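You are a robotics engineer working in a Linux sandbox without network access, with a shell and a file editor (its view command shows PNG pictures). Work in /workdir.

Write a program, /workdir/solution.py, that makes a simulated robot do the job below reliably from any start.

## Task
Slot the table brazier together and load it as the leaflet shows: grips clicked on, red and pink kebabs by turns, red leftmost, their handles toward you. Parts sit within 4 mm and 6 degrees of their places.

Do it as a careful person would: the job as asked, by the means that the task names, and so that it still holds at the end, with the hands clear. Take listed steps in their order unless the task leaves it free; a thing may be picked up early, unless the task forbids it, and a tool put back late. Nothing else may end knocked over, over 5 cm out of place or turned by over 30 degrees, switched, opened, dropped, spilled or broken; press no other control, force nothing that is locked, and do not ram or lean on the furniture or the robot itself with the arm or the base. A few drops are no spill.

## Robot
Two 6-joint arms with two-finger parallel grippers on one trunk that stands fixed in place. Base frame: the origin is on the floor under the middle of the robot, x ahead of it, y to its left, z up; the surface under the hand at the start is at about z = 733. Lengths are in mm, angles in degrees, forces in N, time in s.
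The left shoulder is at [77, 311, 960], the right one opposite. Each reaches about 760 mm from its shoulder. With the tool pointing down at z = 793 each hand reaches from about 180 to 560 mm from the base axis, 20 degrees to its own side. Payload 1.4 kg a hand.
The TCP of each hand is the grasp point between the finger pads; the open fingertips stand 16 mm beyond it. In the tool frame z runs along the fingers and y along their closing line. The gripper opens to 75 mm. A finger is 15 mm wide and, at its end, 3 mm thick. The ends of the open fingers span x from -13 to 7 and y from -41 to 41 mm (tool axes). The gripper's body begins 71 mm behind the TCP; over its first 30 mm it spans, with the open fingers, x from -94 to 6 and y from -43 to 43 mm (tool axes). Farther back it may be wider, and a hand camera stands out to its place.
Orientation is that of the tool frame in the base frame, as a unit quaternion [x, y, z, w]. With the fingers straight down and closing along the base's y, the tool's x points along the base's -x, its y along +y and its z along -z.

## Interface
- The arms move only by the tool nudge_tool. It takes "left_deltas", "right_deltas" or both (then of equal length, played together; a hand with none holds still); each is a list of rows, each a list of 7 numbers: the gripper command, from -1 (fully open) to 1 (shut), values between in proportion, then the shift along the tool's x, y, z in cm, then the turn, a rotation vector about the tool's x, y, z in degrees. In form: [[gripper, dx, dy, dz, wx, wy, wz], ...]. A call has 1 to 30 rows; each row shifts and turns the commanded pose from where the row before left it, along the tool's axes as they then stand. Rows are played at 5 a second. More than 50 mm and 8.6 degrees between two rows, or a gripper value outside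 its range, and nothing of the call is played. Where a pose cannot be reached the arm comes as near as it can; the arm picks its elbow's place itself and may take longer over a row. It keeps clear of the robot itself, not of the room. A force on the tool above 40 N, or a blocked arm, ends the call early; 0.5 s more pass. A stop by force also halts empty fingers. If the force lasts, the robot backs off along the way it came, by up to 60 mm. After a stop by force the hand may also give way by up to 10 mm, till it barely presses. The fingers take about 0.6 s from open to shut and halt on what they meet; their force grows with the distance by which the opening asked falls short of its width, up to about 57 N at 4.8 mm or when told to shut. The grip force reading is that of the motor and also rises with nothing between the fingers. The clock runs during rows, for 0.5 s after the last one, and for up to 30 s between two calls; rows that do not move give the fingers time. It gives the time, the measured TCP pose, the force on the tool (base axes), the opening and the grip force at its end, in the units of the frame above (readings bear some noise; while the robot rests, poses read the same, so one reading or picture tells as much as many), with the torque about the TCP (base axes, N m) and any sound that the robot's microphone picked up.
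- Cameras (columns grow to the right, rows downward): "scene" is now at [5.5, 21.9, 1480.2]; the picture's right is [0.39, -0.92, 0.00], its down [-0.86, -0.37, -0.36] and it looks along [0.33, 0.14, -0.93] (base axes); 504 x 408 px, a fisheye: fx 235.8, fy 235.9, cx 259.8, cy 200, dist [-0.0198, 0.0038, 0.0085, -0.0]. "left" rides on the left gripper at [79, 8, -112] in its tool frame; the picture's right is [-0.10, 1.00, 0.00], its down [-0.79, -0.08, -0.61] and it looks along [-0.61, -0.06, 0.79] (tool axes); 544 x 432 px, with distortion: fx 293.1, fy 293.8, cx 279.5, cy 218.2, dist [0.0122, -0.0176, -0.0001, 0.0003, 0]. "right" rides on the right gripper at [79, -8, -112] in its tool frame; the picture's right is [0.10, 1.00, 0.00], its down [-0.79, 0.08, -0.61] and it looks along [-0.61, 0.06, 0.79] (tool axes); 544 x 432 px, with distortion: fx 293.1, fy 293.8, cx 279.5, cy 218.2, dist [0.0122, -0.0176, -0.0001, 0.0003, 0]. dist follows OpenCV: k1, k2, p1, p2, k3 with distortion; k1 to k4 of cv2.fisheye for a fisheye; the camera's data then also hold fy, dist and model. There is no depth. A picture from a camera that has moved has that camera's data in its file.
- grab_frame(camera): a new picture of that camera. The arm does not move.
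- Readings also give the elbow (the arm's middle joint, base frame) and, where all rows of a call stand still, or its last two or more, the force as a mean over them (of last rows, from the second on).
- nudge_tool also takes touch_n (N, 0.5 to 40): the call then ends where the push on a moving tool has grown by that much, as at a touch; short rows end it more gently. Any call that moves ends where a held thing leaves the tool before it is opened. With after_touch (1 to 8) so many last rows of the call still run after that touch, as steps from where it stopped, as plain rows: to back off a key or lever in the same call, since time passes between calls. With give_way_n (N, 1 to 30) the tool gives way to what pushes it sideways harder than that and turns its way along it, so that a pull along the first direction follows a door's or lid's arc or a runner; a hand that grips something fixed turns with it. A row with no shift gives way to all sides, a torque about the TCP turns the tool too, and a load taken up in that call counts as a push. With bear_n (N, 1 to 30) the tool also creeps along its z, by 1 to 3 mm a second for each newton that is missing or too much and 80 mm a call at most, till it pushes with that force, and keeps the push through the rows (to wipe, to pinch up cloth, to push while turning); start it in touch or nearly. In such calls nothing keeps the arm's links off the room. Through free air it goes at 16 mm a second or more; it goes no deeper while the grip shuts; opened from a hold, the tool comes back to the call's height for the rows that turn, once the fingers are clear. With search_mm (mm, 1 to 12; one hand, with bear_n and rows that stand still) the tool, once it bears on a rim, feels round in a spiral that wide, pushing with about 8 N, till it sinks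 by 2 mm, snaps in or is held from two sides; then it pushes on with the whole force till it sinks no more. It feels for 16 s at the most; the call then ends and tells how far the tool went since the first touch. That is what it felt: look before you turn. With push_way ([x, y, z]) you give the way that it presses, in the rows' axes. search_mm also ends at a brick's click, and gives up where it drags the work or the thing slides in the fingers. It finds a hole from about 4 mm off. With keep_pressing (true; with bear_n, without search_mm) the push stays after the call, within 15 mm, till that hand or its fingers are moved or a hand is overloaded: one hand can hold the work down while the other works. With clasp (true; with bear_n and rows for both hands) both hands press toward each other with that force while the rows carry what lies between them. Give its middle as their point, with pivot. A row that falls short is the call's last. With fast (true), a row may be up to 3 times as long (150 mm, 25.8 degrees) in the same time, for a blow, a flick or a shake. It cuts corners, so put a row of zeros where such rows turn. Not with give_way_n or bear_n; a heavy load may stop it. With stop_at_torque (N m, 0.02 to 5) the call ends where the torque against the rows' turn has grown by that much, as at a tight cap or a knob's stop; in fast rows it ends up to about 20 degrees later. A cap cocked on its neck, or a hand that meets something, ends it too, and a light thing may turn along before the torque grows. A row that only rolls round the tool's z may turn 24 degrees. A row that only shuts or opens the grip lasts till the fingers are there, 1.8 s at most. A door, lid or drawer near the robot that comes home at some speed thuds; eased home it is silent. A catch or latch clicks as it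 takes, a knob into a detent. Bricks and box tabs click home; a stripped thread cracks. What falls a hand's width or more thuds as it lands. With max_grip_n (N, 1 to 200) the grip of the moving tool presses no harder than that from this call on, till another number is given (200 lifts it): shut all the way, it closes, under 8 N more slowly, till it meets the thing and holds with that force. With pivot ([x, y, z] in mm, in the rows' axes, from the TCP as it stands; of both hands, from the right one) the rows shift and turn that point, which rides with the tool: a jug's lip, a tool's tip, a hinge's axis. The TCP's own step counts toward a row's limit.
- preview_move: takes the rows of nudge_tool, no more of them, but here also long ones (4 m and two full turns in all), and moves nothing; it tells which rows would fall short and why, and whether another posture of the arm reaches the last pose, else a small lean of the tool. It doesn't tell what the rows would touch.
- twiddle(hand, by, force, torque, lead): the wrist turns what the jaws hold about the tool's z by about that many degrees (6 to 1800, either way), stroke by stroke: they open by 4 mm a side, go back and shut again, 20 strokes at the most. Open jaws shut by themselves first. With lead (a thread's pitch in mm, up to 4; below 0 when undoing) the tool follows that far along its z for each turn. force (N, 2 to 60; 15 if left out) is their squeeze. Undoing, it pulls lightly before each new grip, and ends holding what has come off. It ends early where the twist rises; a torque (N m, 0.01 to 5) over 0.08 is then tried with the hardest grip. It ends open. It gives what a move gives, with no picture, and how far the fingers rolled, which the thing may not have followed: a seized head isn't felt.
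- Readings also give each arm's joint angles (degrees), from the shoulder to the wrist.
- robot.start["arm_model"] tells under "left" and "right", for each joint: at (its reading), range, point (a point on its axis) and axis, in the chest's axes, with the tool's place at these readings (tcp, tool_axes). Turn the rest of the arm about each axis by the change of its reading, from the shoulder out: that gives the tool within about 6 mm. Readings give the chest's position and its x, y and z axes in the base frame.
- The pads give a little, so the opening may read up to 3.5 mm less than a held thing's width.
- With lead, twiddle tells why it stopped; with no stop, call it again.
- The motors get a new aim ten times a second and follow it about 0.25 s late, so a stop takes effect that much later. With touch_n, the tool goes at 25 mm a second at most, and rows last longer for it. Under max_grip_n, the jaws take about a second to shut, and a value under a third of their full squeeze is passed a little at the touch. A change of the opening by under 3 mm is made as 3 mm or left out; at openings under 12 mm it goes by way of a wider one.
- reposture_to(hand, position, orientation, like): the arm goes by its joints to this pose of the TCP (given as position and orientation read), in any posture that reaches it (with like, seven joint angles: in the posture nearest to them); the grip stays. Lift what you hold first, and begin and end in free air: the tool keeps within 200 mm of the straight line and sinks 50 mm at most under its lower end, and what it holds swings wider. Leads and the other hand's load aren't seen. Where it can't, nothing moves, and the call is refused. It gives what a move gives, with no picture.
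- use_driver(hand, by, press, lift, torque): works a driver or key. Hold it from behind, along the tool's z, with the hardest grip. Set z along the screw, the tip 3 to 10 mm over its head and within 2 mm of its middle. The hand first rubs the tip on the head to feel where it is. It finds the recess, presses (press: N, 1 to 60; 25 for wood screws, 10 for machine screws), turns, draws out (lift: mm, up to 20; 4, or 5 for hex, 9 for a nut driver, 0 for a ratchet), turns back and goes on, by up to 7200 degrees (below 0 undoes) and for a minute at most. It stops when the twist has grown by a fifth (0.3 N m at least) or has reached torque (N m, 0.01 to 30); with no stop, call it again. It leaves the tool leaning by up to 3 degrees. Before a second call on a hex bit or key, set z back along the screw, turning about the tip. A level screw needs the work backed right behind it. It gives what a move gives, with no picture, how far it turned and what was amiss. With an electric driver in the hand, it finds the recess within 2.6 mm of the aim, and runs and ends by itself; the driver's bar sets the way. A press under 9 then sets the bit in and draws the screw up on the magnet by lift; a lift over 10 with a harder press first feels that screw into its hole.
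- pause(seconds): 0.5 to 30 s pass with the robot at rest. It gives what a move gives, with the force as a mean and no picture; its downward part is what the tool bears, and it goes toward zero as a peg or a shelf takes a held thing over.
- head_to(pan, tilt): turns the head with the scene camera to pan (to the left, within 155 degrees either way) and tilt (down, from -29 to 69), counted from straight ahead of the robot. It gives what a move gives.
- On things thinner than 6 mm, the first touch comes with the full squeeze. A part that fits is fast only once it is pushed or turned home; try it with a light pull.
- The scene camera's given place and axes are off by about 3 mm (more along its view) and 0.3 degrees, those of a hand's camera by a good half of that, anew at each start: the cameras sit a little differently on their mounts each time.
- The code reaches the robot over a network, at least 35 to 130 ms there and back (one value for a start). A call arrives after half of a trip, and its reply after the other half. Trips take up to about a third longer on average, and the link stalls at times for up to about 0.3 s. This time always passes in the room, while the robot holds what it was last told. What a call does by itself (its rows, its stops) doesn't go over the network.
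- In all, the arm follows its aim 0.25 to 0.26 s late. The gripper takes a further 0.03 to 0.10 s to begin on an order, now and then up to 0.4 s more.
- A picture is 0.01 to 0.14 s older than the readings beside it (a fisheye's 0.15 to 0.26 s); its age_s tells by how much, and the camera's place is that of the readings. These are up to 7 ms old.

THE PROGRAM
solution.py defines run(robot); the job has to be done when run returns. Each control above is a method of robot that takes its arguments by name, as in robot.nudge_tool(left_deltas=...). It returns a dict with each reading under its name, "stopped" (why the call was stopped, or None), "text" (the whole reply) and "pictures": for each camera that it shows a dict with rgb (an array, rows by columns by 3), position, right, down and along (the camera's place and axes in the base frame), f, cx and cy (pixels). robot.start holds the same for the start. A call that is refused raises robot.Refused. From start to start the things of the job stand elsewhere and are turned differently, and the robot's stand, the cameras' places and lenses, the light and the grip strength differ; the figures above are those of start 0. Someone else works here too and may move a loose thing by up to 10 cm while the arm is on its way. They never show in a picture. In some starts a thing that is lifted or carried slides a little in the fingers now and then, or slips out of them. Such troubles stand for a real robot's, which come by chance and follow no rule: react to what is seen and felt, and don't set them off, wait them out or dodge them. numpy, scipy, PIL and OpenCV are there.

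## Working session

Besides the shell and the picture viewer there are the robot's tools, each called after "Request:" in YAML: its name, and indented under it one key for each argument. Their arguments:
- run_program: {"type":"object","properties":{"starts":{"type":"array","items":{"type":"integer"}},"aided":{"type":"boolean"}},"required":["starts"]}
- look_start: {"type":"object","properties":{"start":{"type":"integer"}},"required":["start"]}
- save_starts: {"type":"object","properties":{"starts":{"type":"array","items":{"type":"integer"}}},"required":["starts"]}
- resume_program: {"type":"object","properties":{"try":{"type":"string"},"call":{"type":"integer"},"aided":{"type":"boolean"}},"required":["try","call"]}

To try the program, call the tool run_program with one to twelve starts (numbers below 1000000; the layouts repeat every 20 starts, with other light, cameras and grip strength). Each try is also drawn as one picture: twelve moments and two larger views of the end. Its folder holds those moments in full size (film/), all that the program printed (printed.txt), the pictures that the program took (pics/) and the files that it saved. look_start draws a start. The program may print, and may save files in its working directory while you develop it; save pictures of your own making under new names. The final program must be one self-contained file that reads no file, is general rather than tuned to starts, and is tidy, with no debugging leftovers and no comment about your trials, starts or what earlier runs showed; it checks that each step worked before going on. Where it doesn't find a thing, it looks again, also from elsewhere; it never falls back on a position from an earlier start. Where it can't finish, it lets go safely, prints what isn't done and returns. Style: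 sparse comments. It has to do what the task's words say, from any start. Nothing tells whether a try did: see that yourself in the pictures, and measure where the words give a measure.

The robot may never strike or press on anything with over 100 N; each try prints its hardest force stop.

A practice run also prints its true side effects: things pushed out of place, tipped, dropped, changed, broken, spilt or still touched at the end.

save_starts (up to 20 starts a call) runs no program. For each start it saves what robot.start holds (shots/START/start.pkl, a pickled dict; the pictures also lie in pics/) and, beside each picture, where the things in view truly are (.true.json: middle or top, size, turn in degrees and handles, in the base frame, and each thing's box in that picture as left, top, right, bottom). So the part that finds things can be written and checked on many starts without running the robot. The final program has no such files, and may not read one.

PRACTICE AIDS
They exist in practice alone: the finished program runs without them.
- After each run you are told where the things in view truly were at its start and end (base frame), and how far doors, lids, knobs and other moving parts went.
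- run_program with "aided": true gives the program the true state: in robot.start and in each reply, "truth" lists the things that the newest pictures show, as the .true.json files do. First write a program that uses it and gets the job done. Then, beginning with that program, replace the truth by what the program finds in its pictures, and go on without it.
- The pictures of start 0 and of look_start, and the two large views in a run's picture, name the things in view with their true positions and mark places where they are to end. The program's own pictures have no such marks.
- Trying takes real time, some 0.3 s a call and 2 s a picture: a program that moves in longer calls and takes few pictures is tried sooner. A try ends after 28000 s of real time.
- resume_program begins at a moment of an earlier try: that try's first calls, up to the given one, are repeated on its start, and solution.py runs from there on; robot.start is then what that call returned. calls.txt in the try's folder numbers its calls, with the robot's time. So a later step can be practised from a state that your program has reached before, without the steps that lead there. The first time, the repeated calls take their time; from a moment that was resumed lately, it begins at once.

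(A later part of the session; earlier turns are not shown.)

```bash
cd /workdir; cat src/a_geometry.py src/b_shapes.py
```

```text
"""Assembles the table brazier and loads it. Lengths are in mm; poses are 4x4 matrices in the base frame."""
import functools
import itertools
from types import SimpleNamespace

import cv2
import numpy as np
from scipy.sparse.csgraph import dijkstra
from scipy.spatial import ConvexHull
from scipy.spatial.transform import Rotation

TABLE = 733.0
HANDS = ("left", "right")
SIDE = {"left": 1, "right": -1}
OTHER = {"left": "right", "right": "left"}
DEG = np.pi / 180
UP = np.array([0.0, 0.0, 1.0])


# ---------------------------------------------------------------- geometry

def norm(v):
    return np.linalg.norm(v, axis=-1)


def unit(v):
    v = np.asarray(v, float)
    return v / np.maximum(norm(v), 1e-9)[..., None]


def shift(x=0.0, y=0.0, z=0.0):
    p = np.stack(np.broadcast_arrays(x, y, z), -1)
    T = np.tile(np.eye(4), p.shape[:-1] + (1, 1))
    T[..., :3, 3] = p
    return T


def turn(axis, degrees):
    angle = np.asarray(degrees, float) * DEG
    i, j = {"x": (1, 2), "y": (2, 0), "z": (0, 1)}[axis]
    T = np.tile(np.eye(4), angle.shape + (1, 1))
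    T[..., i, i] = T[..., j, j] = np.cos(angle)
    T[..., j, i] = np.sin(angle)
    T[..., i, j] = -np.sin(angle)
    return T


def frame(x, y, z, origin=(0, 0, 0)):
    T = np.eye(4)
    T[:3] = np.column_stack([x, y, z, origin])
    return T


def inv(T):
    out = np.array(T)
    out[..., :3, :3] = np.swapaxes(T[..., :3, :3], -1, -2)
    out[..., :3, 3] = -np.einsum("...ji,...j->...i", T[..., :3, :3], T[..., :3, 3])
    return out


def carry(T, points):
    """Points (n, 3) moved by one pose or by a stack of poses."""
    return np.asarray(points, float) @ np.swapaxes(T[..., :3, :3], -1, -2) + T[..., None, :3, 3]


def from_vector(v):
    """Pose from a shift and a rotation vector in degrees."""
    v = np.asarray(v, float)
    T = shift(v[..., 0], v[..., 1], v[..., 2])
    T[..., :3, :3] = Rotation.from_rotvec(v[..., 3:] * DEG).as_matrix()
    return T


def to_vector(T):
    return np.concatenate([T[..., :3, 3], Rotation.from_matrix(T[..., :3, :3]).as_rotvec() / DEG], -1)


def gap(A, B):
    """Distance and angle between two poses."""
    v = to_vector(inv(A) @ B)
    return norm(v[..., :3]), norm(v[..., 3:])


def adjoint(T):
    """Takes a small motion given in frame T to the frame that T is given in."""
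    R, p = T[:3, :3], T[:3, 3]
    return np.block([[R, DEG * np.cross(p, R.T).T], [np.zeros((3, 3)), R]])


def heading(T):
    return np.arctan2(T[..., 1, 0], T[..., 0, 0]) / DEG


def wrap(degrees, period=360):
    return (degrees + period / 2) % period - period / 2


def grid(*values):
    return [g.ravel() for g in np.meshgrid(*values, indexing="ij")]


# ---------------------------------------------------------------- arm

LIMITS = np.array([[-148, -88, -80, -88, -88, -118], [148, 118, 85, 88, 88, 118]], float)
UPPER_ARM, FOREARM, WRIST, HAND = 264.0, (245.0, 60.0), 74.0, (44.0, 166.3)
LINKS = [("z", None), ("y", shift(20)), ("y", shift(z=UPPER_ARM)), ("y", shift(FOREARM[0], 0, FOREARM[1])),
         ("z", shift(WRIST)), ("x", shift())]
FLANGE = turn("y", 90) @ shift(HAND[0], 0, HAND[1])
DOWN = turn("y", 180)


def shoulder(hand):
    return np.array([60.0, 300.0 * SIDE[hand], 960.0])


def chain(hand, joints):
    """Frames of the six joints, then of the tool."""
    T, frames = shift(*shoulder(hand)), []
    for k, (axis, link) in enumerate(LINKS):
        T = (T if link is None else T @ link) @ turn(axis, joints[..., k])
        frames.append(T)
    return frames + [T @ FLANGE]


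def forward(hand, joints):
    return chain(hand, joints)[-1]


def backward(hand, T):
    """Joint angles for tool poses, and the degrees left to the nearest limit (negative out of reach)."""
    F = T @ inv(FLANGE)
    w = F[..., :3, 3] - shoulder(hand)
    pan = np.arctan2(w[..., 1], w[..., 0]) / DEG
    M = turn("z", -pan) @ F
    pitch = np.arctan2(-M[..., 2, 0], M[..., 0, 0])
    r = np.hypot(w[..., 0], w[..., 1]) - 20 - WRIST * np.cos(pitch)
    z = w[..., 2] + WRIST * np.sin(pitch)
    fore = np.hypot(*FOREARM)
    cosine = (r * r + z * z - UPPER_ARM ** 2 - fore ** 2) / (2 * UPPER_ARM * fore)
    bend = np.arccos(np.clip(cosine, -1, 1))
    lift = np.arctan2(r, z) - np.arctan2(fore * np.sin(bend), UPPER_ARM + fore * np.cos(bend))
    elbow = bend - np.arctan2(*FOREARM)
    joints = np.stack([pan * DEG, lift, elbow, pitch - lift - elbow, np.arcsin(np.clip(M[..., 1, 0], -1, 1)),
                       np.arctan2(-M[..., 1, 2], M[..., 1, 1])], -1) / DEG
    spare = np.minimum(joints - LIMITS[0], LIMITS[1] - joints).min(-1)
    return joints, np.minimum(spare, bend / DEG - 10 - 100 * np.maximum(cosine - 1, 0))


ARM_RADII = np.array([55, 55, 55, 50, 48, 45, 42, 40, 38, 36])


def arm_spheres(hand, tools):
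    """Centres of the balls that cover an arm."""
    frames = chain(hand, backward(hand, tools)[0])
    o = [f[..., :3, 3] for f in frames]
    motor = o[4] + 75 * frames[4][..., :3, 2]
    return np.stack([(2 * o[1] + o[2]) / 3, (o[1] + 2 * o[2]) / 3, o[2], (3 * o[2] + o[3]) / 4, (o[2] + o[3]) / 2,
                     (o[2] + 3 * o[3]) / 4, o[3], (o[3] + o[4]) / 2, o[4], motor], -2)
from a_geometry import *  # DEV


# ---------------------------------------------------------------- shapes

# Log brightness, log red/green and log green/blue, relative to the table top.
WOOD, DARK, BRASS, BROWN, RED, PINK, WHITE, ANY = range(8)
COLOURS = np.array([[0, 0, 0], [-0.8, -0.18, -0.33], [-0.26, -0.02, 0.03], [-0.4, 0.11, -0.04],
                    [-0.45, 0.5, -0.3], [0.15, 0.05, -0.26], [0.12, -0.18, -0.27], [0, 0, 0]])
UPRIGHT = turn("x", 90)
LENGTHWISE = frame((0, 1, 0), (0, 0, 1), (1, 0, 0))


class Shape:
    """Convex solids, for collisions and hiding, and the edges that a camera can see."""

    def __init__(self):
        self.solids, self.lines, self.slack = [], [], 0.35

    def solid(self, points, colour):
        self.solids.append((np.asarray(points, float), colour))

    def block(self, xs, ys, zs, colour, edges=False):
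        self.solid(list(itertools.product(xs, ys, zs)), colour)
        if edges:
            self.prism([(xs[0], ys[0]), (xs[1], ys[0]), (xs[1], ys[1]), (xs[0], ys[1])], zs, colour)

    def line(self, a, b, normals, colour, widths=(99, 99)):
        self.lines.append((np.array(a, float), np.array(b, float), unit(normals), widths, colour, self.slack))

    def prism(self, outline, span, colour, at=np.eye(4), solid=False, ends=(0, 1), face=99, creases=True):
        """Edges of an outline, drawn out along z of `at`. The material lies to the left of the outline."""
        a = np.array(outline, float)
        loops = [carry(at, np.c_[a, np.full(len(a), z)]) for z in span]
        step = np.roll(loops[0], -1, 0) - loops[0]
        axis, depth = at[:3, 2], span[1] - span[0]
        out = unit(np.cross(step, axis))
        for i in range(len(a)):
            for end in ends:
                self.line(loops[end][i], loops[end][i] + step[i], (out[i], axis * (2 * end - 1)), colour,
                          (depth, face))
            if depth > 6:
                self.line(loops[0][i], loops[1][i], (out[i - 1], out[i]), colour,
                          norm(step[[i - 1, i]]) * creases)
        if solid:
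            self.solid(np.vstack(loops), colour)

    def finish(self, spacing=12.0):
        self.hulls = [hull(points.tobytes(), spacing) for points, _ in self.solids]
        self.planes = np.vstack([planes for planes, _ in self.hulls])
        self.counts = np.array([len(planes) for planes, _ in self.hulls])
        self.colours = np.array([colour for _, colour in self.solids])
        self.skin = np.vstack([skin for _, skin in self.hulls])
        self.corners = np.vstack([points for points, _ in self.solids])
        self.middle = (self.corners.min(0) + self.corners.max(0)) / 2
        self.radius = norm(self.corners - self.middle).max()
        rows = []
        for k, (a, b, normals, widths, colour, slack) in enumerate(self.lines):
            length = norm(b - a)
            n = int(np.clip(length / 3, 1, 6 + length / 10))
            rows += [np.r_[a + (b - a) * (i + 0.75) / (n + 0.5), (b - a) / length, normals.ravel(), widths,
                           length / n, colour, k + slack / 10] for i in range(n)]
        self.samples = np.array(rows).reshape(-1, 17)
        return self


@functools.lru_cache(maxsize=4000)
def hull(raw, spacing):
    """Face planes of a convex solid, and points spread over its edges and faces."""
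    points = np.frombuffer(raw).reshape(-1, 3)
    convex = ConvexHull(points)
    planes = convex.equations[np.unique(convex.equations.round(3), axis=0, return_index=True)[1]]
    skin = [points]
    pairs = {tuple(sorted(pair)) for face in convex.simplices for pair in itertools.combinations(face, 2)}
    for i, j in sorted(pairs):
        faces = (np.abs(points[[i, j]] @ planes[:, :3].T + planes[:, 3]) < 0.05).all(0).sum()
        n = int(norm(points[i] - points[j]) / (spacing if faces > 1 else 2 * spacing))
        skin.append(np.linspace(points[i], points[j], n + 2)[1:-1])
    skin = np.vstack(skin)
    extra = skin[len(points):]
    extra = extra[np.unique((extra / (0.6 * spacing)).round(), axis=0, return_index=True)[1]]
    return planes, np.vstack([points, extra])


def mirrored(half):
    return half + [(-x, z) for x, z in half[::-1]]


def rounded(x, y, r):
    quarter = [(x - r + r * np.cos(t * DEG), y - r + r * np.sin(t * DEG)) for t in (0, 30, 60, 90)]
    return mirrored([(a, -b) for a, b in quarter[::-1]] + quarter)


def circle(r, n, x=0.0, y=0.0, phase=0.0):
    t = (phase + np.arange(n) * 360 / n) * DEG
    return np.c_[x + r * np.cos(t), y + r * np.sin(t)]


FLOOR, END_X, SIDE_Y, LEDGE, TAB_TOP, SIDE_RISE, NOTCH = 9.0, 122.0, 65.0, 35.0, 125.0, 30.0, 67.0
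NOTCHES = (-95, -57, -19, 19, 57, 95)


def base_shape():
    s = Shape()
    s.block((-148, 148), (-100.5, 100.5), (4, FLOOR), DARK)
    s.prism(rounded(150, 102.5, 10), (12, 17.3), DARK, ends=(1,), face=0)
    for a in (1, -1):
        s.block((-144, 144), sorted((a * 98.5, a * 102.5)), (5.5, 17.3), DARK)
        s.block(sorted((a * 146, a * 150)), (-96, 96), (5.5, 17.3), DARK)
        for b in (1, -1):
            x0, x1 = a * END_X - 8, a * END_X + 8
            s.block((x0, x1), sorted((b * 70, b * 97)), (FLOOR, 29), ANY)
            for x, out in ((x0, -1), (x1, 1)):
                s.line((x, b * 70, 29), (x, b * 97, 29), ((out, 0, 0), UP), ANY, (25, 4))
            s.line((x0, b * 97, 29), (x1, b * 97, 29), ((0, b, 0), UP), ANY, (25, 4))
    s.slack = 1.3
    s.prism(rounded(150, 102.5, 10), (10, 15), DARK, ends=(0,))
    return s.finish(20)


def end_plate_shape():
    s = Shape()
    s.prism(mirrored([(90, 0), (90, 91), (86, 95), (70, 95), (67, 92), (67, 60), (63, 60), (63, 92), (60, 95),
                      (15, 95), (15, 121), (11, TAB_TOP)]), (-1.5, 1.5), DARK, UPRIGHT)
    for xs, zs in [((-90, 90), (0, 60)), ((-63, 63), (60, 95)), ((67, 90), (60, 95)), ((-90, -67), (60, 95)),
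                   ((-15, 15), (95, TAB_TOP))]:
        s.block(xs, (-1.5, 1.5), zs, DARK)
    s.block((-45, 45), (-16, 16), (LEDGE - 4, LEDGE), DARK, edges=True)
    return s.finish()


def side_plate_shape():
    s = Shape()
    half = [(117, 0), (120, 3), (120, 30), (124, 30), (124, 3), (127, 0), (140, 0), (140, 71), (136, 75)]
    for x in NOTCHES[:2:-1]:
        half += [(x + 9, 75), (x + 6, NOTCH), (x - 6, NOTCH), (x - 9, 75)]
    s.prism(mirrored(half), (-1.5, 1.5), BRASS, UPRIGHT)
    for x in range(-90, 91, 30):
        s.prism(circle(4.5, 8, x, 28)[::-1], (-1.5, 1.5), ANY, UPRIGHT)
    for xs, zs in [((-120, 120), (0, 30)), ((124, 140), (0, 30)), ((-140, -124), (0, 30)), ((-140, 140), (30, NOTCH))]:
        s.block(xs, (-1.5, 1.5), zs, BRASS)
    for a, b in zip((-148,) + NOTCHES, NOTCHES + (148,)):
        s.block((a + 8, b - 8), (-1.5, 1.5), (NOTCH, 75), BRASS)
    return s.finish()


def grate_shape():
    s = Shape()
    s.prism(mirrored([(114.5, -59), (114.5, 59)]), (0, 4), DARK, face=7)
    bars = np.linspace(-55.5, 55.5, 9)
    for y in bars:
        s.block((-114.5, 114.5), (y - 3.5, y + 3.5), (0, 4), DARK)
    for x in (-110.5, 0, 110.5):
        s.block((x - 4, x + 4), (-59, 59), (0, 4), DARK)
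    for a in (1, -1):
        x0, x1 = sorted((a * 4, a * 106.5))
        for y0, y1 in zip(bars[:-1] + 3.5, bars[1:] - 3.5):
            s.prism([(x0, y0), (x0, y1), (x1, y1), (x1, y0)], (0, 4), DARK, face=7)
        for y in (-24, 24):
            s.block(sorted((a * 37, a * 99)), (y - 2, y + 2), (4, 12), DARK)
    s.block((-2.5, 2.5), (-14, 14), (4, 32), DARK, edges=True)
    return s.finish(20)


def briquette_shape():
    s = Shape()
    s.prism(circle(18, 6), (-43, 43), DARK, LENGTHWISE, solid=True)
    return s.finish()


def grip_shape():
    s = Shape()
    s.prism(mirrored([(29.6, 0.4), (29.6, 25.6)]), (-6.1, 6.1), BROWN, UPRIGHT, solid=True)
    return s.finish(8)


def kebab_shape(meat):
    s = Shape()
    s.block((-159.6, -96), (-7.3, 7.3), (-5.3, 5.3), BROWN, edges=True)
    for xs in ((-96, -48), (48, 89.5)):
        s.block(xs, (-4.8, 4.8), (-1, 1), ANY, edges=True)
    s.slack = 1.3
    s.prism(circle(13.4, 10), (-52, 52), meat, LENGTHWISE, solid=True, ends=(), face=0, creases=False)
    return s.finish()


def tray_shape():
    s = Shape()
    s.block((-142, 142), (-149, 149), (0, 4), WHITE)
    s.slack = 1.2
    s.prism(rounded(144, 151, 14), (3, 10), WHITE, face=0)
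    for a in (1, -1):
        s.block((-138, 138), sorted((a * 147, a * 151)), (0, 11), WHITE)
        s.block(sorted((a * 140, a * 144)), (-145, 145), (0, 11), WHITE)
    return s.finish(30)


RACK_PITCH, RACK_FLOOR = 55.0, 6.0


def rack_shape():
    s = Shape()
    for x in (-40, 40):
        s.block((x - 9, x + 9), (-28, 3 * RACK_PITCH + 28), (0, RACK_FLOOR), ANY)
        for k in range(4):
            s.block((x - 9, x + 9), (k * RACK_PITCH - 11, k * RACK_PITCH + 11), (RACK_FLOOR, 22), ANY)
    return s.finish(30)


def leaflet_shape():
    s = Shape()
    s.prism(mirrored([(200, 0), (200, 310)]), (-5, 0), WHITE, turn("x", 59), solid=True, ends=(1,))
    return s.finish(60)


SHAPES = dict(base=base_shape(), end_plate=end_plate_shape(), side_plate=side_plate_shape(), grate=grate_shape(),
              briquette=briquette_shape(), grip=grip_shape(), red_kebab=kebab_shape(RED),
              pink_kebab=kebab_shape(PINK), tray=tray_shape(), rack=rack_shape(), leaflet=leaflet_shape())

# Corners of the finger on the +y side, with its pad at y = 0.
FINGER_OUTER = np.array([[6.4, 2.2, 16], [6.2, 6.9, -9.7], [7.3, 18.5, -41.5], [7.8, 22.1, -51.7]])
FINGER_BACK = np.array([[-5.2, 0, 15.8], [-17.6, 0, 1.6], [-33.4, 1.2, -14.5]])


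@functools.lru_cache(maxsize=200)
def hand_shape(hand, opening):
    s = Shape()
    for a in (1, -1):
        def moved(points):
            return (np.array(points, float) + (0, opening / 2, 0)) * (1, a, 1)
        s.solid(moved([(x, y, z) for z, thick, back in ((16, 3, -5.5), (-10, 6.5, -33))
                       for x in (6.5, back) for y in (0, thick)]), DARK)
        s.solid(moved([(x, y, z) for z, thick, back in ((-10, 6.5, -33), (-53, 23, -80))
                       for x in (6.5, back) for y in (0, thick)]), DARK)
        s.solid(moved(list(itertools.product((-94, 6.5), (-35 if a == SIDE[hand] else 2, 23), (-70, -53)))), DARK)
        for p, q in zip(FINGER_OUTER, FINGER_OUTER[1:]):
            s.line(*moved([p, q]), ((1, 0, 0), (0, a, 0.2)), DARK)
        for p, q in zip(FINGER_BACK, FINGER_BACK[1:]):
            s.line(*moved([p, q]), ((0, -a, 0), (-0.7, 0, 0.7)), DARK)
    s.block((-94, 10), (-43, 43), (-82, -68), DARK)
    s.block((-94, -73), (-20, 20), (-103, -82), DARK)
    s.solid([(x, y, z) for x, y in circle(31, 8, -44) for z in (-195, -82)], DARK)
    s.body = len(s.solids)
    s.block((73, 99), (8 * SIDE[hand] - 13, 8 * SIDE[hand] + 13), (-132, -106), DARK)
    s.block((-15, 73), (-8, 8), (-145, -125), DARK)
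    return s.finish(10)
```

```bash
cd /workdir; cat src/c_belief.py src/d_vision.py
```

```text
from b_shapes import *  # DEV


# ---------------------------------------------------------------- belief

CAMERA_PLACE = {"left": (79, 7.7, -112), "right": (79, -7.7, -112)}
ARM_ERRORS = dict(zero=[0.7, 0.7, 0.7, 2.4, 2.4, 3.6], sag=[0.04, 0.08, 0.3, 0.6], stand=[15, 15, 12, 0.5, 1.1, 0.01],
                  play=[0.08, 0.08, 0.08, 0.1, 0.1, 0.1], mount=[1.2, 1.2, 1.9, 0.2, 0.2, 0.2])
SAG = np.array([0.05, 0.03, 0.55, 0.8])
MASS = dict(end_plate=(0.45, (0, 0, 47)), side_plate=(0.45, (0, 0, 37)), grate=(0.45, (0, 0, 3)),
            briquette=(0.07, (0, 0, 0)), red_kebab=(0.08, (-10, 0, 0)), pink_kebab=(0.08, (-10, 0, 0)))


class Belief:
    """Extended Kalman filter over the errors of arms and cameras and the poses of all things."""

    def __init__(self):
        self.x, self.P, self.blocks = np.zeros(0), np.zeros((0, 0)), {}
        self.things, self.joints, self.opening, self.mounts = {}, {}, {}, {}
        self.fence = np.array([-600.0, 700.0])
        for hand in HANDS:
            for part, sigma in ARM_ERRORS.items():
                self.renew((hand, part), sigma)
            usual = shift(400, 250 * SIDE[hand], 850) @ DOWN
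            self.joints[hand] = backward(hand, usual)[0]
            self.constrain(hand, None, usual, [6, 6, 6, 99, 99, 99])
        self.renew(("scene", "mount"), [3, 3, 5, 0.35, 0.35, 0.35])

    def renew(self, key, sigma):
        if key not in self.blocks:
            self.blocks[key] = slice(len(self.x), len(self.x) + len(sigma))
            self.x, self.P = np.pad(self.x, (0, len(sigma))), np.pad(self.P, (0, len(sigma)))
        b = self.blocks[key]
        self.x[b] = self.P[b] = self.P[:, b] = 0
        self.P[b, b] = np.diag(np.square(sigma))

    def value(self, *key):
        return self.x[self.blocks[key]]

    def read(self, hand, tool, opening):
        joints = backward(hand, tool)[0]
        moved = np.abs(joints - self.joints[hand])
        keep = np.exp(-moved / 20 - moved.sum() / 200)
        b = self.blocks[hand, "play"]
        self.x[b] *= keep
        self.P[b] *= keep[:, None]
        self.P[:, b] *= keep
        self.P[b, b] += np.diag((1 - keep ** 2) * np.square(ARM_ERRORS["play"]))
        self.joints[hand], self.opening[hand] = joints, opening

    def held(self, hand):
        return [name for name, thing in self.things.items() if thing.parent == hand]

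    def torques(self, hand, joints, links=True):
        """Gravity torque on the joints from what the hand holds and perhaps from the arm itself, N m."""
        frames = chain(hand, joints)
        origin = [f[..., :3, 3] for f in frames]
        masses = [(1, 1.0, (origin[1] + origin[2]) / 2), (2, 1.2, (origin[2] + origin[3]) / 2),
                  (3, 0.6, origin[4]), (5, 0.7, carry(frames[6], [(-38, 0, -95)])[..., 0, :])] * links
        for name in self.held(hand):
            thing = self.things[name]
            mass, point = MASS.get(thing.kind, (0, (0, 0, 0)))
            masses.append((5, mass, carry(frames[6] @ thing.local, [point])[..., 0, :]))
        out = np.zeros_like(joints)
        for k in range(1, 6):
            axis = frames[k][..., :3, "xyz".index(LINKS[k][0])]
            for link, mass, p in masses:
                if link >= k:
                    lever = p - origin[k]
                    out[..., k] += 0.00981 * mass * (lever[..., 0] * axis[..., 1] - lever[..., 1] * axis[..., 0])
        return out

    def joint_error(self, hand, joints):
        torque = self.torques(hand, joints)[..., 1:5]
        error = np.zeros_like(joints) + self.value(hand, "zero") + self.value(hand, "play")
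        error[..., 1:5] += torque * (SAG + self.value(hand, "sag"))
        return error, torque

    def stand(self, hand):
        return shift(*shoulder(hand)) @ from_vector(self.value(hand, "stand")) @ shift(*-shoulder(hand))

    def true_tool(self, hand, joints):
        return self.stand(hand) @ forward(hand, joints + self.joint_error(hand, joints)[0])

    def solve(self, hand, T):
        """Motor angles that put the tool truly at T, and the degrees to spare."""
        true, spare = backward(hand, inv(self.stand(hand)) @ T)
        joints = true - self.joint_error(hand, true)[0]
        joints = true - self.joint_error(hand, joints)[0]
        limit = np.minimum(joints - LIMITS[0], LIMITS[1] - joints).min(-1)
        return joints, np.where(spare > -3, limit, spare)

    def locate(self, name):
        """Pose of a hand, camera or thing, and how it moves with the state."""
        G = np.zeros((6, len(self.x)))
        if name is None:
            return np.eye(4), G
        if name in HANDS:
            error, torque = self.joint_error(name, self.joints[name])
            frames = self.stand(name) @ np.array(chain(name, self.joints[name] + error))
            twists = np.column_stack([adjoint(f)[:, 3 + "xyz".index(link[0])] for f, link in zip(frames, LINKS)])
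            G[:, self.blocks[name, "zero"]] = G[:, self.blocks[name, "play"]] = twists
            G[:, self.blocks[name, "sag"]] = twists[:, 1:5] * torque
            G[:, self.blocks[name, "stand"]] = adjoint(shift(*frames[0][:3, 3]))
            return frames[6], G
        if name in self.things:
            parent, local, key = self.things[name].parent, self.things[name].local, (name,)
        else:
            parent, local, key = name[0] if name[0] in HANDS else None, self.mounts[name[0]], name
        T, G = self.locate(parent)
        T = T @ local
        G[:, self.blocks[key]] += adjoint(T @ shift(*self.value(*key)[:3]))
        return T @ from_vector(self.value(*key)), G

    def pose(self, name):
        return self.locate(name)[0]

    def shape(self, name):
        if name in HANDS:
            return hand_shape(name, round(4 * self.opening[name]) / 4)
        return SHAPES[self.things[name].kind]

    def named(self, *kinds):
        return [name for name, thing in self.things.items() if thing.kind in kinds]

    def put(self, name, kind, T, sigma, parent=None):
        """Starts a thing afresh at T (given in the parent's frame), with deviations along its own axes."""
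        self.things[name] = SimpleNamespace(kind=kind, parent=parent, local=np.array(T))
        self.renew((name,), sigma)

    def attach(self, name, parent):
        (T, G), (F, H), b = self.locate(name), self.locate(parent), self.blocks[name,]
        A = np.eye(len(self.x))
        A[b] = adjoint(inv(T)) @ (G - H)
        self.P = A @ self.P @ A.T
        self.x[b] = 0
        self.things[name].parent, self.things[name].local = parent, inv(F) @ T

    def loosen(self, name, sigma, axes=None):
        """Allows for a motion of the thing, along its own axes or along those of the pose `axes`."""
        A = np.eye(6) if axes is None else adjoint(inv(self.pose(name)) @ axes)
        b = self.blocks[name,]
        self.P[b, b] += A @ np.diag(np.square(sigma)) @ A.T

    def relative(self, name, other, at=np.eye(4)):
        """Pose of `name` seen from `other`, and its Jacobian along the axes of `at` on `name`."""
        (T, G), (F, H) = self.locate(name), self.locate(other)
        return inv(F) @ T @ at, adjoint(inv(T @ at)) @ (G - H)

    def spread(self, name, other=None, at=np.eye(4)):
        H = self.relative(name, other, at)[1]
        return np.sqrt(np.maximum(np.diag(H @ self.P @ H.T), 0))

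    def constrain(self, name, other, wanted, sigma, at=np.eye(4)):
        """Takes in that frame `at` on the thing stands at `wanted` on the other, within sigma."""
        T, H = self.relative(name, other, at)
        K = self.P @ H.T @ np.linalg.inv(H @ self.P @ H.T + np.diag(np.square(sigma)))
        self.x += K @ to_vector(inv(T) @ wanted)
        self.P -= K @ H @ self.P
        self.P = (self.P + self.P.T) / 2

    def solids(self, names, near=None, reach=0.0):
        """Face planes of the named things' solids, perhaps only of things near some points."""
        parts = []
        for name in names:
            T, s = self.pose(name), self.shape(name)
            if near is None or norm(near - carry(T, [s.middle])).min() < s.radius + reach:
                parts.append((s.planes @ inv(T), s.counts, s.colours, np.full(len(s.counts), name)))
        if not parts:
            return None
        planes, counts, colours, owners = (np.concatenate(column) for column in zip(*parts))
        return SimpleNamespace(planes=planes, starts=np.cumsum(counts) - counts, counts=counts, colours=colours,
                               owners=owners)
from c_belief import *  # DEV


# ---------------------------------------------------------------- vision

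TO_RGB = np.array([[1, 1, 1], [2 / 3, -1 / 3, -1 / 3], [1 / 3, 1 / 3, -2 / 3]])
TO_COLOUR = np.linalg.inv(TO_RGB)
# Brightness, hue and saturation, weighted so that shadows count for little.
METRIC = np.array([[0.8, 0, 0], [0, 4.5, 0.8], [0, -2.25, 1.6]])
TO_FEATURE = (TO_COLOUR @ METRIC).astype(np.float32)


def sample(image, uv):
    flat = np.asarray(uv, np.float32).reshape(-1, 2)
    maps = np.pad(flat, ((0, -len(flat) % 1024), (0, 0))).reshape(-1, 1024, 2)
    out = cv2.remap(image, maps, None, cv2.INTER_LINEAR, borderMode=cv2.BORDER_REPLICATE)
    return out.reshape(-1, *image.shape[2:])[:len(flat)].reshape(uv.shape[:-1] + image.shape[2:])


class View:
    """One picture with its lens."""

    def __init__(self, camera, picture):
        self.camera, self.key = camera, (camera, "mount")
        self.rgb = np.ascontiguousarray(picture["rgb"], np.float32)
        self.log = np.log(self.rgb + 8)
        self.features = self.log @ TO_FEATURE
        self.size = np.array(self.rgb.shape[1::-1])
        self.focal = np.array([picture["f"], picture.get("fy", picture["f"])], float)
        self.centre = np.array([picture["cx"], picture["cy"]], float)
        self.dist = np.r_[picture.get("dist", []), np.zeros(5)]
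        self.fisheye = "fish" in str(picture.get("model"))

    def project(self, X):
        """Pixels of points given in the camera's frame."""
        k = self.dist
        if self.fisheye:
            r = np.maximum(norm(X[..., :2]), 1e-6)
            t = np.minimum(np.arctan2(r, X[..., 2]), 1.5)
            xy = X[..., :2] * (t * (1 + k[0] * t ** 2 + k[1] * t ** 4 + k[2] * t ** 6 + k[3] * t ** 8) / r)[..., None]
        else:
            x, y = np.moveaxis(np.clip(X[..., :2] / np.maximum(X[..., 2:], 1e-3), -50, 50), -1, 0)
            r = np.minimum(x * x + y * y, 2)
            f = 1 + k[0] * r + k[1] * r ** 2 + k[4] * r ** 3
            xy = np.stack([x * f + 2 * k[2] * x * y + k[3] * (r + 2 * x * x),
                           y * f + 2 * k[3] * x * y + k[2] * (r + 2 * y * y)], -1)
        return xy * self.focal + self.centre

    def inside(self, uv, border=5):
        return ((uv > border) & (uv < self.size - 1 - border)).all(-1)


def cast(belief, camera, eye, points, skip=(), grow=1.5):
    """For rays from the eye through the points: where each enters and leaves each solid (1 is the point)."""
    names = [n for n in list(belief.things) + list(HANDS) if n not in skip]
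    S = belief.solids(names)
    pad = np.repeat(np.where(np.isin(S.owners, HANDS), grow, -0.3), S.counts)
    room = (pad - S.planes @ np.r_[eye, 1]).astype(np.float32)
    slope = (points - eye).astype(np.float32) @ S.planes[:, :3].T.astype(np.float32)
    t = room / np.where(np.abs(slope) < 1e-6, np.float32(1e-6), slope)
    enter = np.maximum.reduceat(np.where(slope <= -1e-6, t, np.float32(-1e6)), S.starts, 1)
    leave = np.minimum.reduceat(np.where(slope > -1e-6, t, np.float32(1e6)), S.starts, 1)
    hit = (enter < leave) & (leave > 0)
    if camera in HANDS:
        hit[:, np.flatnonzero(S.owners == camera)[belief.shape(camera).body:]] = False
    return np.where(hit, enter, np.inf), leave, S


def behind_arms(belief, camera, eye, points):
    balls = np.vstack([arm_spheres(hand, belief.pose(hand)) for hand in HANDS if hand != camera]) - eye
    rays = unit(points - eye)
    along = np.clip(rays @ balls.T, 0, norm(points - eye)[:, None])
    return (norm(along[..., None] * rays[:, None] - balls) < np.resize(ARM_RADII, len(balls))).any(1)


def visible_edges(belief, view, names):
    """Points on the things' edges that the camera should see, with the contrast expected across each."""
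    C = belief.pose(view.key)
    eye, rows = C[:3, 3], []
    for k, name in enumerate(names):
        T, s = belief.pose(name), belief.shape(name).samples
        X = carry(T, s[:, :3])
        along, n1, n2 = (s[:, i:i + 3] @ T[:3, :3].T for i in (3, 6, 9))
        ray, scale = unit(eye - X), view.focal[0] / norm(eye - X)
        f1, f2 = (n1 * ray).sum(1), (n2 * ray).sum(1)
        crease = (f1 > 0) & (f2 > 0)
        keep = np.where(crease, np.minimum(f1 * s[:, 12], f2 * s[:, 13]) * scale > 3, np.maximum(f1, f2) > 0)
        keep &= view.inside(view.project(carry(inv(C), X))) & (np.abs((along * ray).sum(1)) < 0.97)
        rows.append(np.c_[s, X, along, n1 + n2, scale, crease, np.full(len(s), k)][keep])
    rows = np.vstack(rows)
    if not len(rows):
        return None
    X, owner = rows[:, 17:20], rows[:, 28].astype(int)
    enter, leave, S = cast(belief, view.camera, eye, X)
    depth = norm(X - eye)[:, None]
    own = S.owners == np.array(names)[owner][:, None]
    ahead = (enter - 1) * depth < -1.0
    blocking = ahead & ~(own & (((1 - leave) * depth < 1) & ((leave - enter) * depth < 8)
                                | np.isin(S.owners, HANDS)))
    behind = np.where(ahead | (own & ((enter - 1) * depth < 5)), np.inf, enter)
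    to_table = (TABLE - eye[2]) / np.minimum(X[:, 2] - eye[2], -1e-6)
    foot = eye + (X - eye) * to_table[:, None]
    ground = np.where((np.abs(foot[:, 0] - 530) < 320) & (np.abs(foot[:, 1]) < 650), WOOD, ANY)
    backdrop = np.where(behind.min(1) < to_table, S.colours[behind.argmin(1)], ground)
    colour = rows[:, 15].astype(int)
    contrast = (COLOURS[backdrop] - COLOURS[colour]) @ METRIC
    contrast[(rows[:, 27] > 0) | (backdrop == ANY) | (colour == ANY) | (norm(contrast) < 0.4)] = 0
    keep = ~blocking.any(1) & ~behind_arms(belief, view.camera, eye, X)
    if not keep.any():
        return None
    rows, X, owner = rows[keep], X[keep], owner[keep]
    uv = view.project(carry(inv(C), X))
    tangent = view.project(carry(inv(C), X + rows[:, 20:23])) - uv
    across = unit(tangent)[:, ::-1] * (1, -1)
    across *= np.where(((view.project(carry(inv(C), X + rows[:, 23:26])) - uv) * across).sum(1) < 0, -1, 1)[:, None]
    pixels = norm(tangent) * rows[:, 14]
    line = np.unique(owner * 10000 + rows[:, 16], return_inverse=True)[1]
    length = np.bincount(line, pixels)[line]
    count = pixels / length * np.minimum(length / 10, np.sqrt(length / 10))
    return SimpleNamespace(names=names, owner=owner, local=rows[:, :3], across=across, contrast=contrast[keep],
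                           count=count, sigma=np.hypot(0.4, rows[:, 16] % 1 * 10 * rows[:, 26]), line=rows[:, 16], uv=uv)


def linearise(belief, view, E, basis):
    """Pixels of the edge points, and their derivatives along the columns of a basis of the state."""
    C, camera = belief.locate(view.key)
    uv, D = np.zeros((len(E.owner), 2)), np.zeros((len(E.owner), 2, basis.shape[1]))
    for k, name in enumerate(E.names):
        mine = E.owner == k
        if mine.any():
            T, G = belief.locate(name)
            X = carry(inv(C) @ T, E.local[mine])
            twist = adjoint(inv(C)) @ (G - camera) @ basis
            uv[mine] = view.project(X)
            lens = np.stack([view.project(X + 0.1 * e) - uv[mine] for e in np.eye(3)], -1) * 10
            D[mine] = lens @ (twist[:3] + DEG * np.cross(twist[3:].T, X[:, None]).transpose(0, 2, 1))
    return uv, D


def rough_matches(view, E, uv, D):
    """Annealed random search for steps that lay the edges on the picture's; the best few that differ."""
    rng = np.random.default_rng(0)
    _, reach, axes = np.linalg.svd(D.reshape(-1, D.shape[2]) / np.sqrt(len(uv)), full_matrices=False)
    if reach[0] < 1.0:
        return np.zeros((1, D.shape[2]))
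    axes, reach = axes[reach > 0.5][:8], reach[reach > 0.5][:8]
    weight = E.count * np.where(norm(E.contrast) > 0, 1, 0.6)
    pick = np.searchsorted(np.cumsum(weight), (np.arange(200) + 0.5) * weight.sum() / 200)
    pick, times = np.unique(pick, return_counts=True)
    weight = times / 200 * min(weight.sum(), 40) * 1.5
    move = (D[pick] @ axes.T).astype(np.float32).reshape(-1, len(axes))
    signed, way = norm(E.contrast[pick]) > 0, (unit(E.contrast[pick]) / 0.35).astype(np.float32)
    scale = float(np.clip(reach[0] / 3, 1.3, 7))
    z = rng.normal(size=(int(np.clip(60 * np.prod(1 + reach / scale), 400, 9000)), len(axes))) * 1.25
    z[0] = 0
    while True:
        soft = cv2.GaussianBlur(view.features, (0, 0), scale * 0.55)
        at = uv[pick].astype(np.float32) + (z.astype(np.float32) @ move.T).reshape(len(z), -1, 2)
        off = (E.across[pick] * scale).astype(np.float32)
        step = sample(soft, at + off) - sample(soft, at - off)
        fit = np.tanh(np.where(signed, np.einsum("pnc,nc->pn", step, way),
                               np.sqrt(np.einsum("pnc,pnc->pn", step, step)) / 0.35))
        z = z[np.argsort(0.35 * (z ** 2).sum(1) - fit @ weight)]
        best = []
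        while len(z) and len(best) < 30:
            best.append(z[0])
            z = z[norm((z - z[0]) * reach) > (2.0 if scale == 1 else 0.8 * scale)]
        if scale == 1:
            return np.array(best[:4]) @ axes
        scale = max(scale / 1.45, 1)
        z = np.repeat(best, 8 + 120 // np.arange(2, len(best) + 2), 0)
        z = np.vstack([best, z + rng.normal(size=z.shape) * np.minimum(scale / reach / 2, 0.6)])


def find_peaks(view, E, uv):
    """Offsets and strengths of the picture's edges across each model edge."""
    t = np.arange(-6, 6.01, 0.5)
    along = E.across[:, ::-1] * (1, -1)
    at = uv[:, None] + t[:, None] * E.across[:, None]
    profile = sum(sample(view.rgb, at + s * along[:, None]) for s in (-1.5, -0.5, 0.5, 1.5)) / 4
    slope = (profile[:, 3:] - profile[:, :-3]) / (profile.mean(1, keepdims=True) + 12) @ TO_FEATURE
    signed = (norm(E.contrast) > 0)[:, None]
    r = np.where(signed, (slope * unit(E.contrast)[:, None]).sum(2), norm(slope))
    a, b, c = r[:, :-2], r[:, 1:-1], r[:, 2:]
    offset = t[1:-4] + 0.75 + 0.25 * (a - c) / np.minimum(a - 2 * b + c, -1e-6)
    strength = np.clip((b - np.where(signed, 0.04, 0.07)) / np.maximum(0.15, 0.7 * b.max(1, keepdims=True)), 0, 1)
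    peak = (b > a) & (b >= c)
    return np.where(peak, offset, 99), np.where(peak, strength, 0)


def refine(belief, view, E, start, basis, z):
    """Robust least squares from one rough match."""
    for widths in ((1.8, 1.5, 1.3), (1.3, 1.1, 1.0), (1.0, 0.9, 0.9)):
        belief.x = start + basis @ z
        if widths[0] > 1.5:
            E = visible_edges(belief, view, E.names) or E
        uv, D = linearise(belief, view, E, basis)
        J = np.einsum("nk,nkr->nr", E.across, D)
        offset, strength = find_peaks(view, E, uv)
        origin, index = z, np.arange(len(uv))
        for width in widths:
            miss = offset - (J @ (z - origin))[:, None]
            match = strength / (1 + (miss / (width * E.sigma[:, None] / 0.6)) ** 2) ** 2
            best = match.argmax(1)
            weight = match[index, best] * E.count / E.sigma ** 2
            information = np.eye(len(z)) + (J.T * weight) @ J
            z = np.linalg.solve(information, (J.T * weight) @ (offset[index, best] + J @ origin))
    agree = (np.minimum(2 * strength, 1) * (np.abs(miss) < 2 * E.sigma[:, None])).max(1)
    share = E.count * np.where(norm(E.contrast) > 0, 1, 0.5)
    close = (agree + match[index, best]) @ share / share.sum() / 2
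    return SimpleNamespace(z=z, spread=np.linalg.inv(information), seen=E.count.sum(), close=close,
                           quality=agree @ share / share.sum())


def fit(belief, view, names, least=0.55):
    """Lays the things' edges on the picture and updates the belief if they agree."""
    E = visible_edges(belief, view, names)
    if E is None or E.count.sum() < 3:
        return SimpleNamespace(ok=False, seen=0.0, quality=0.0, step=0.0)
    H = np.vstack([belief.relative(name, view.key)[1] for name in names])
    variance, axes = np.linalg.eigh(H @ belief.P @ H.T)
    basis = belief.P @ H.T @ (axes[:, variance > 1e-6] / np.sqrt(variance[variance > 1e-6]))
    start, seen = belief.x.copy(), E.count.sum()
    modes = [refine(belief, view, E, start, basis, z) for z in rough_matches(view, E, *linearise(belief, view, E, basis))]
    score = np.array([min(10 + 1.5 * seen, 70) * m.close * min(m.seen / seen, 1) ** 0.3 - m.z @ m.z / 2 for m in modes])
    best, odds = modes[score.argmax()], np.exp(score - score.max())
    best.step = norm(best.z)
    best.ok = best.quality > least and best.step < 6.5
    belief.x = start + basis @ best.z * best.ok
    if best.ok:
        doubt = sum(p * np.outer(m.z - best.z, m.z - best.z) for p, m in zip(odds / odds.sum(), modes))
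        belief.P -= basis @ (np.eye(len(best.z)) - best.spread - doubt) @ basis.T
    return best


def track(belief, view, name, slack=None):
    """Fits a thing where it is believed to be and, if that agrees badly, with more freedom."""
    before = belief.x.copy(), belief.P.copy()
    tight = fit(belief, view, [name])
    if slack is None or tight.seen < 8 or tight.quality > 0.78:
        return tight
    after = belief.x, belief.P
    belief.x, belief.P = before
    belief.loosen(name, *slack)
    loose = fit(belief, view, [name])
    if loose.ok and loose.quality > tight.quality + 0.1 and loose.seen > 0.6 * tight.seen:
        return loose
    belief.x, belief.P = after
    return tight
```

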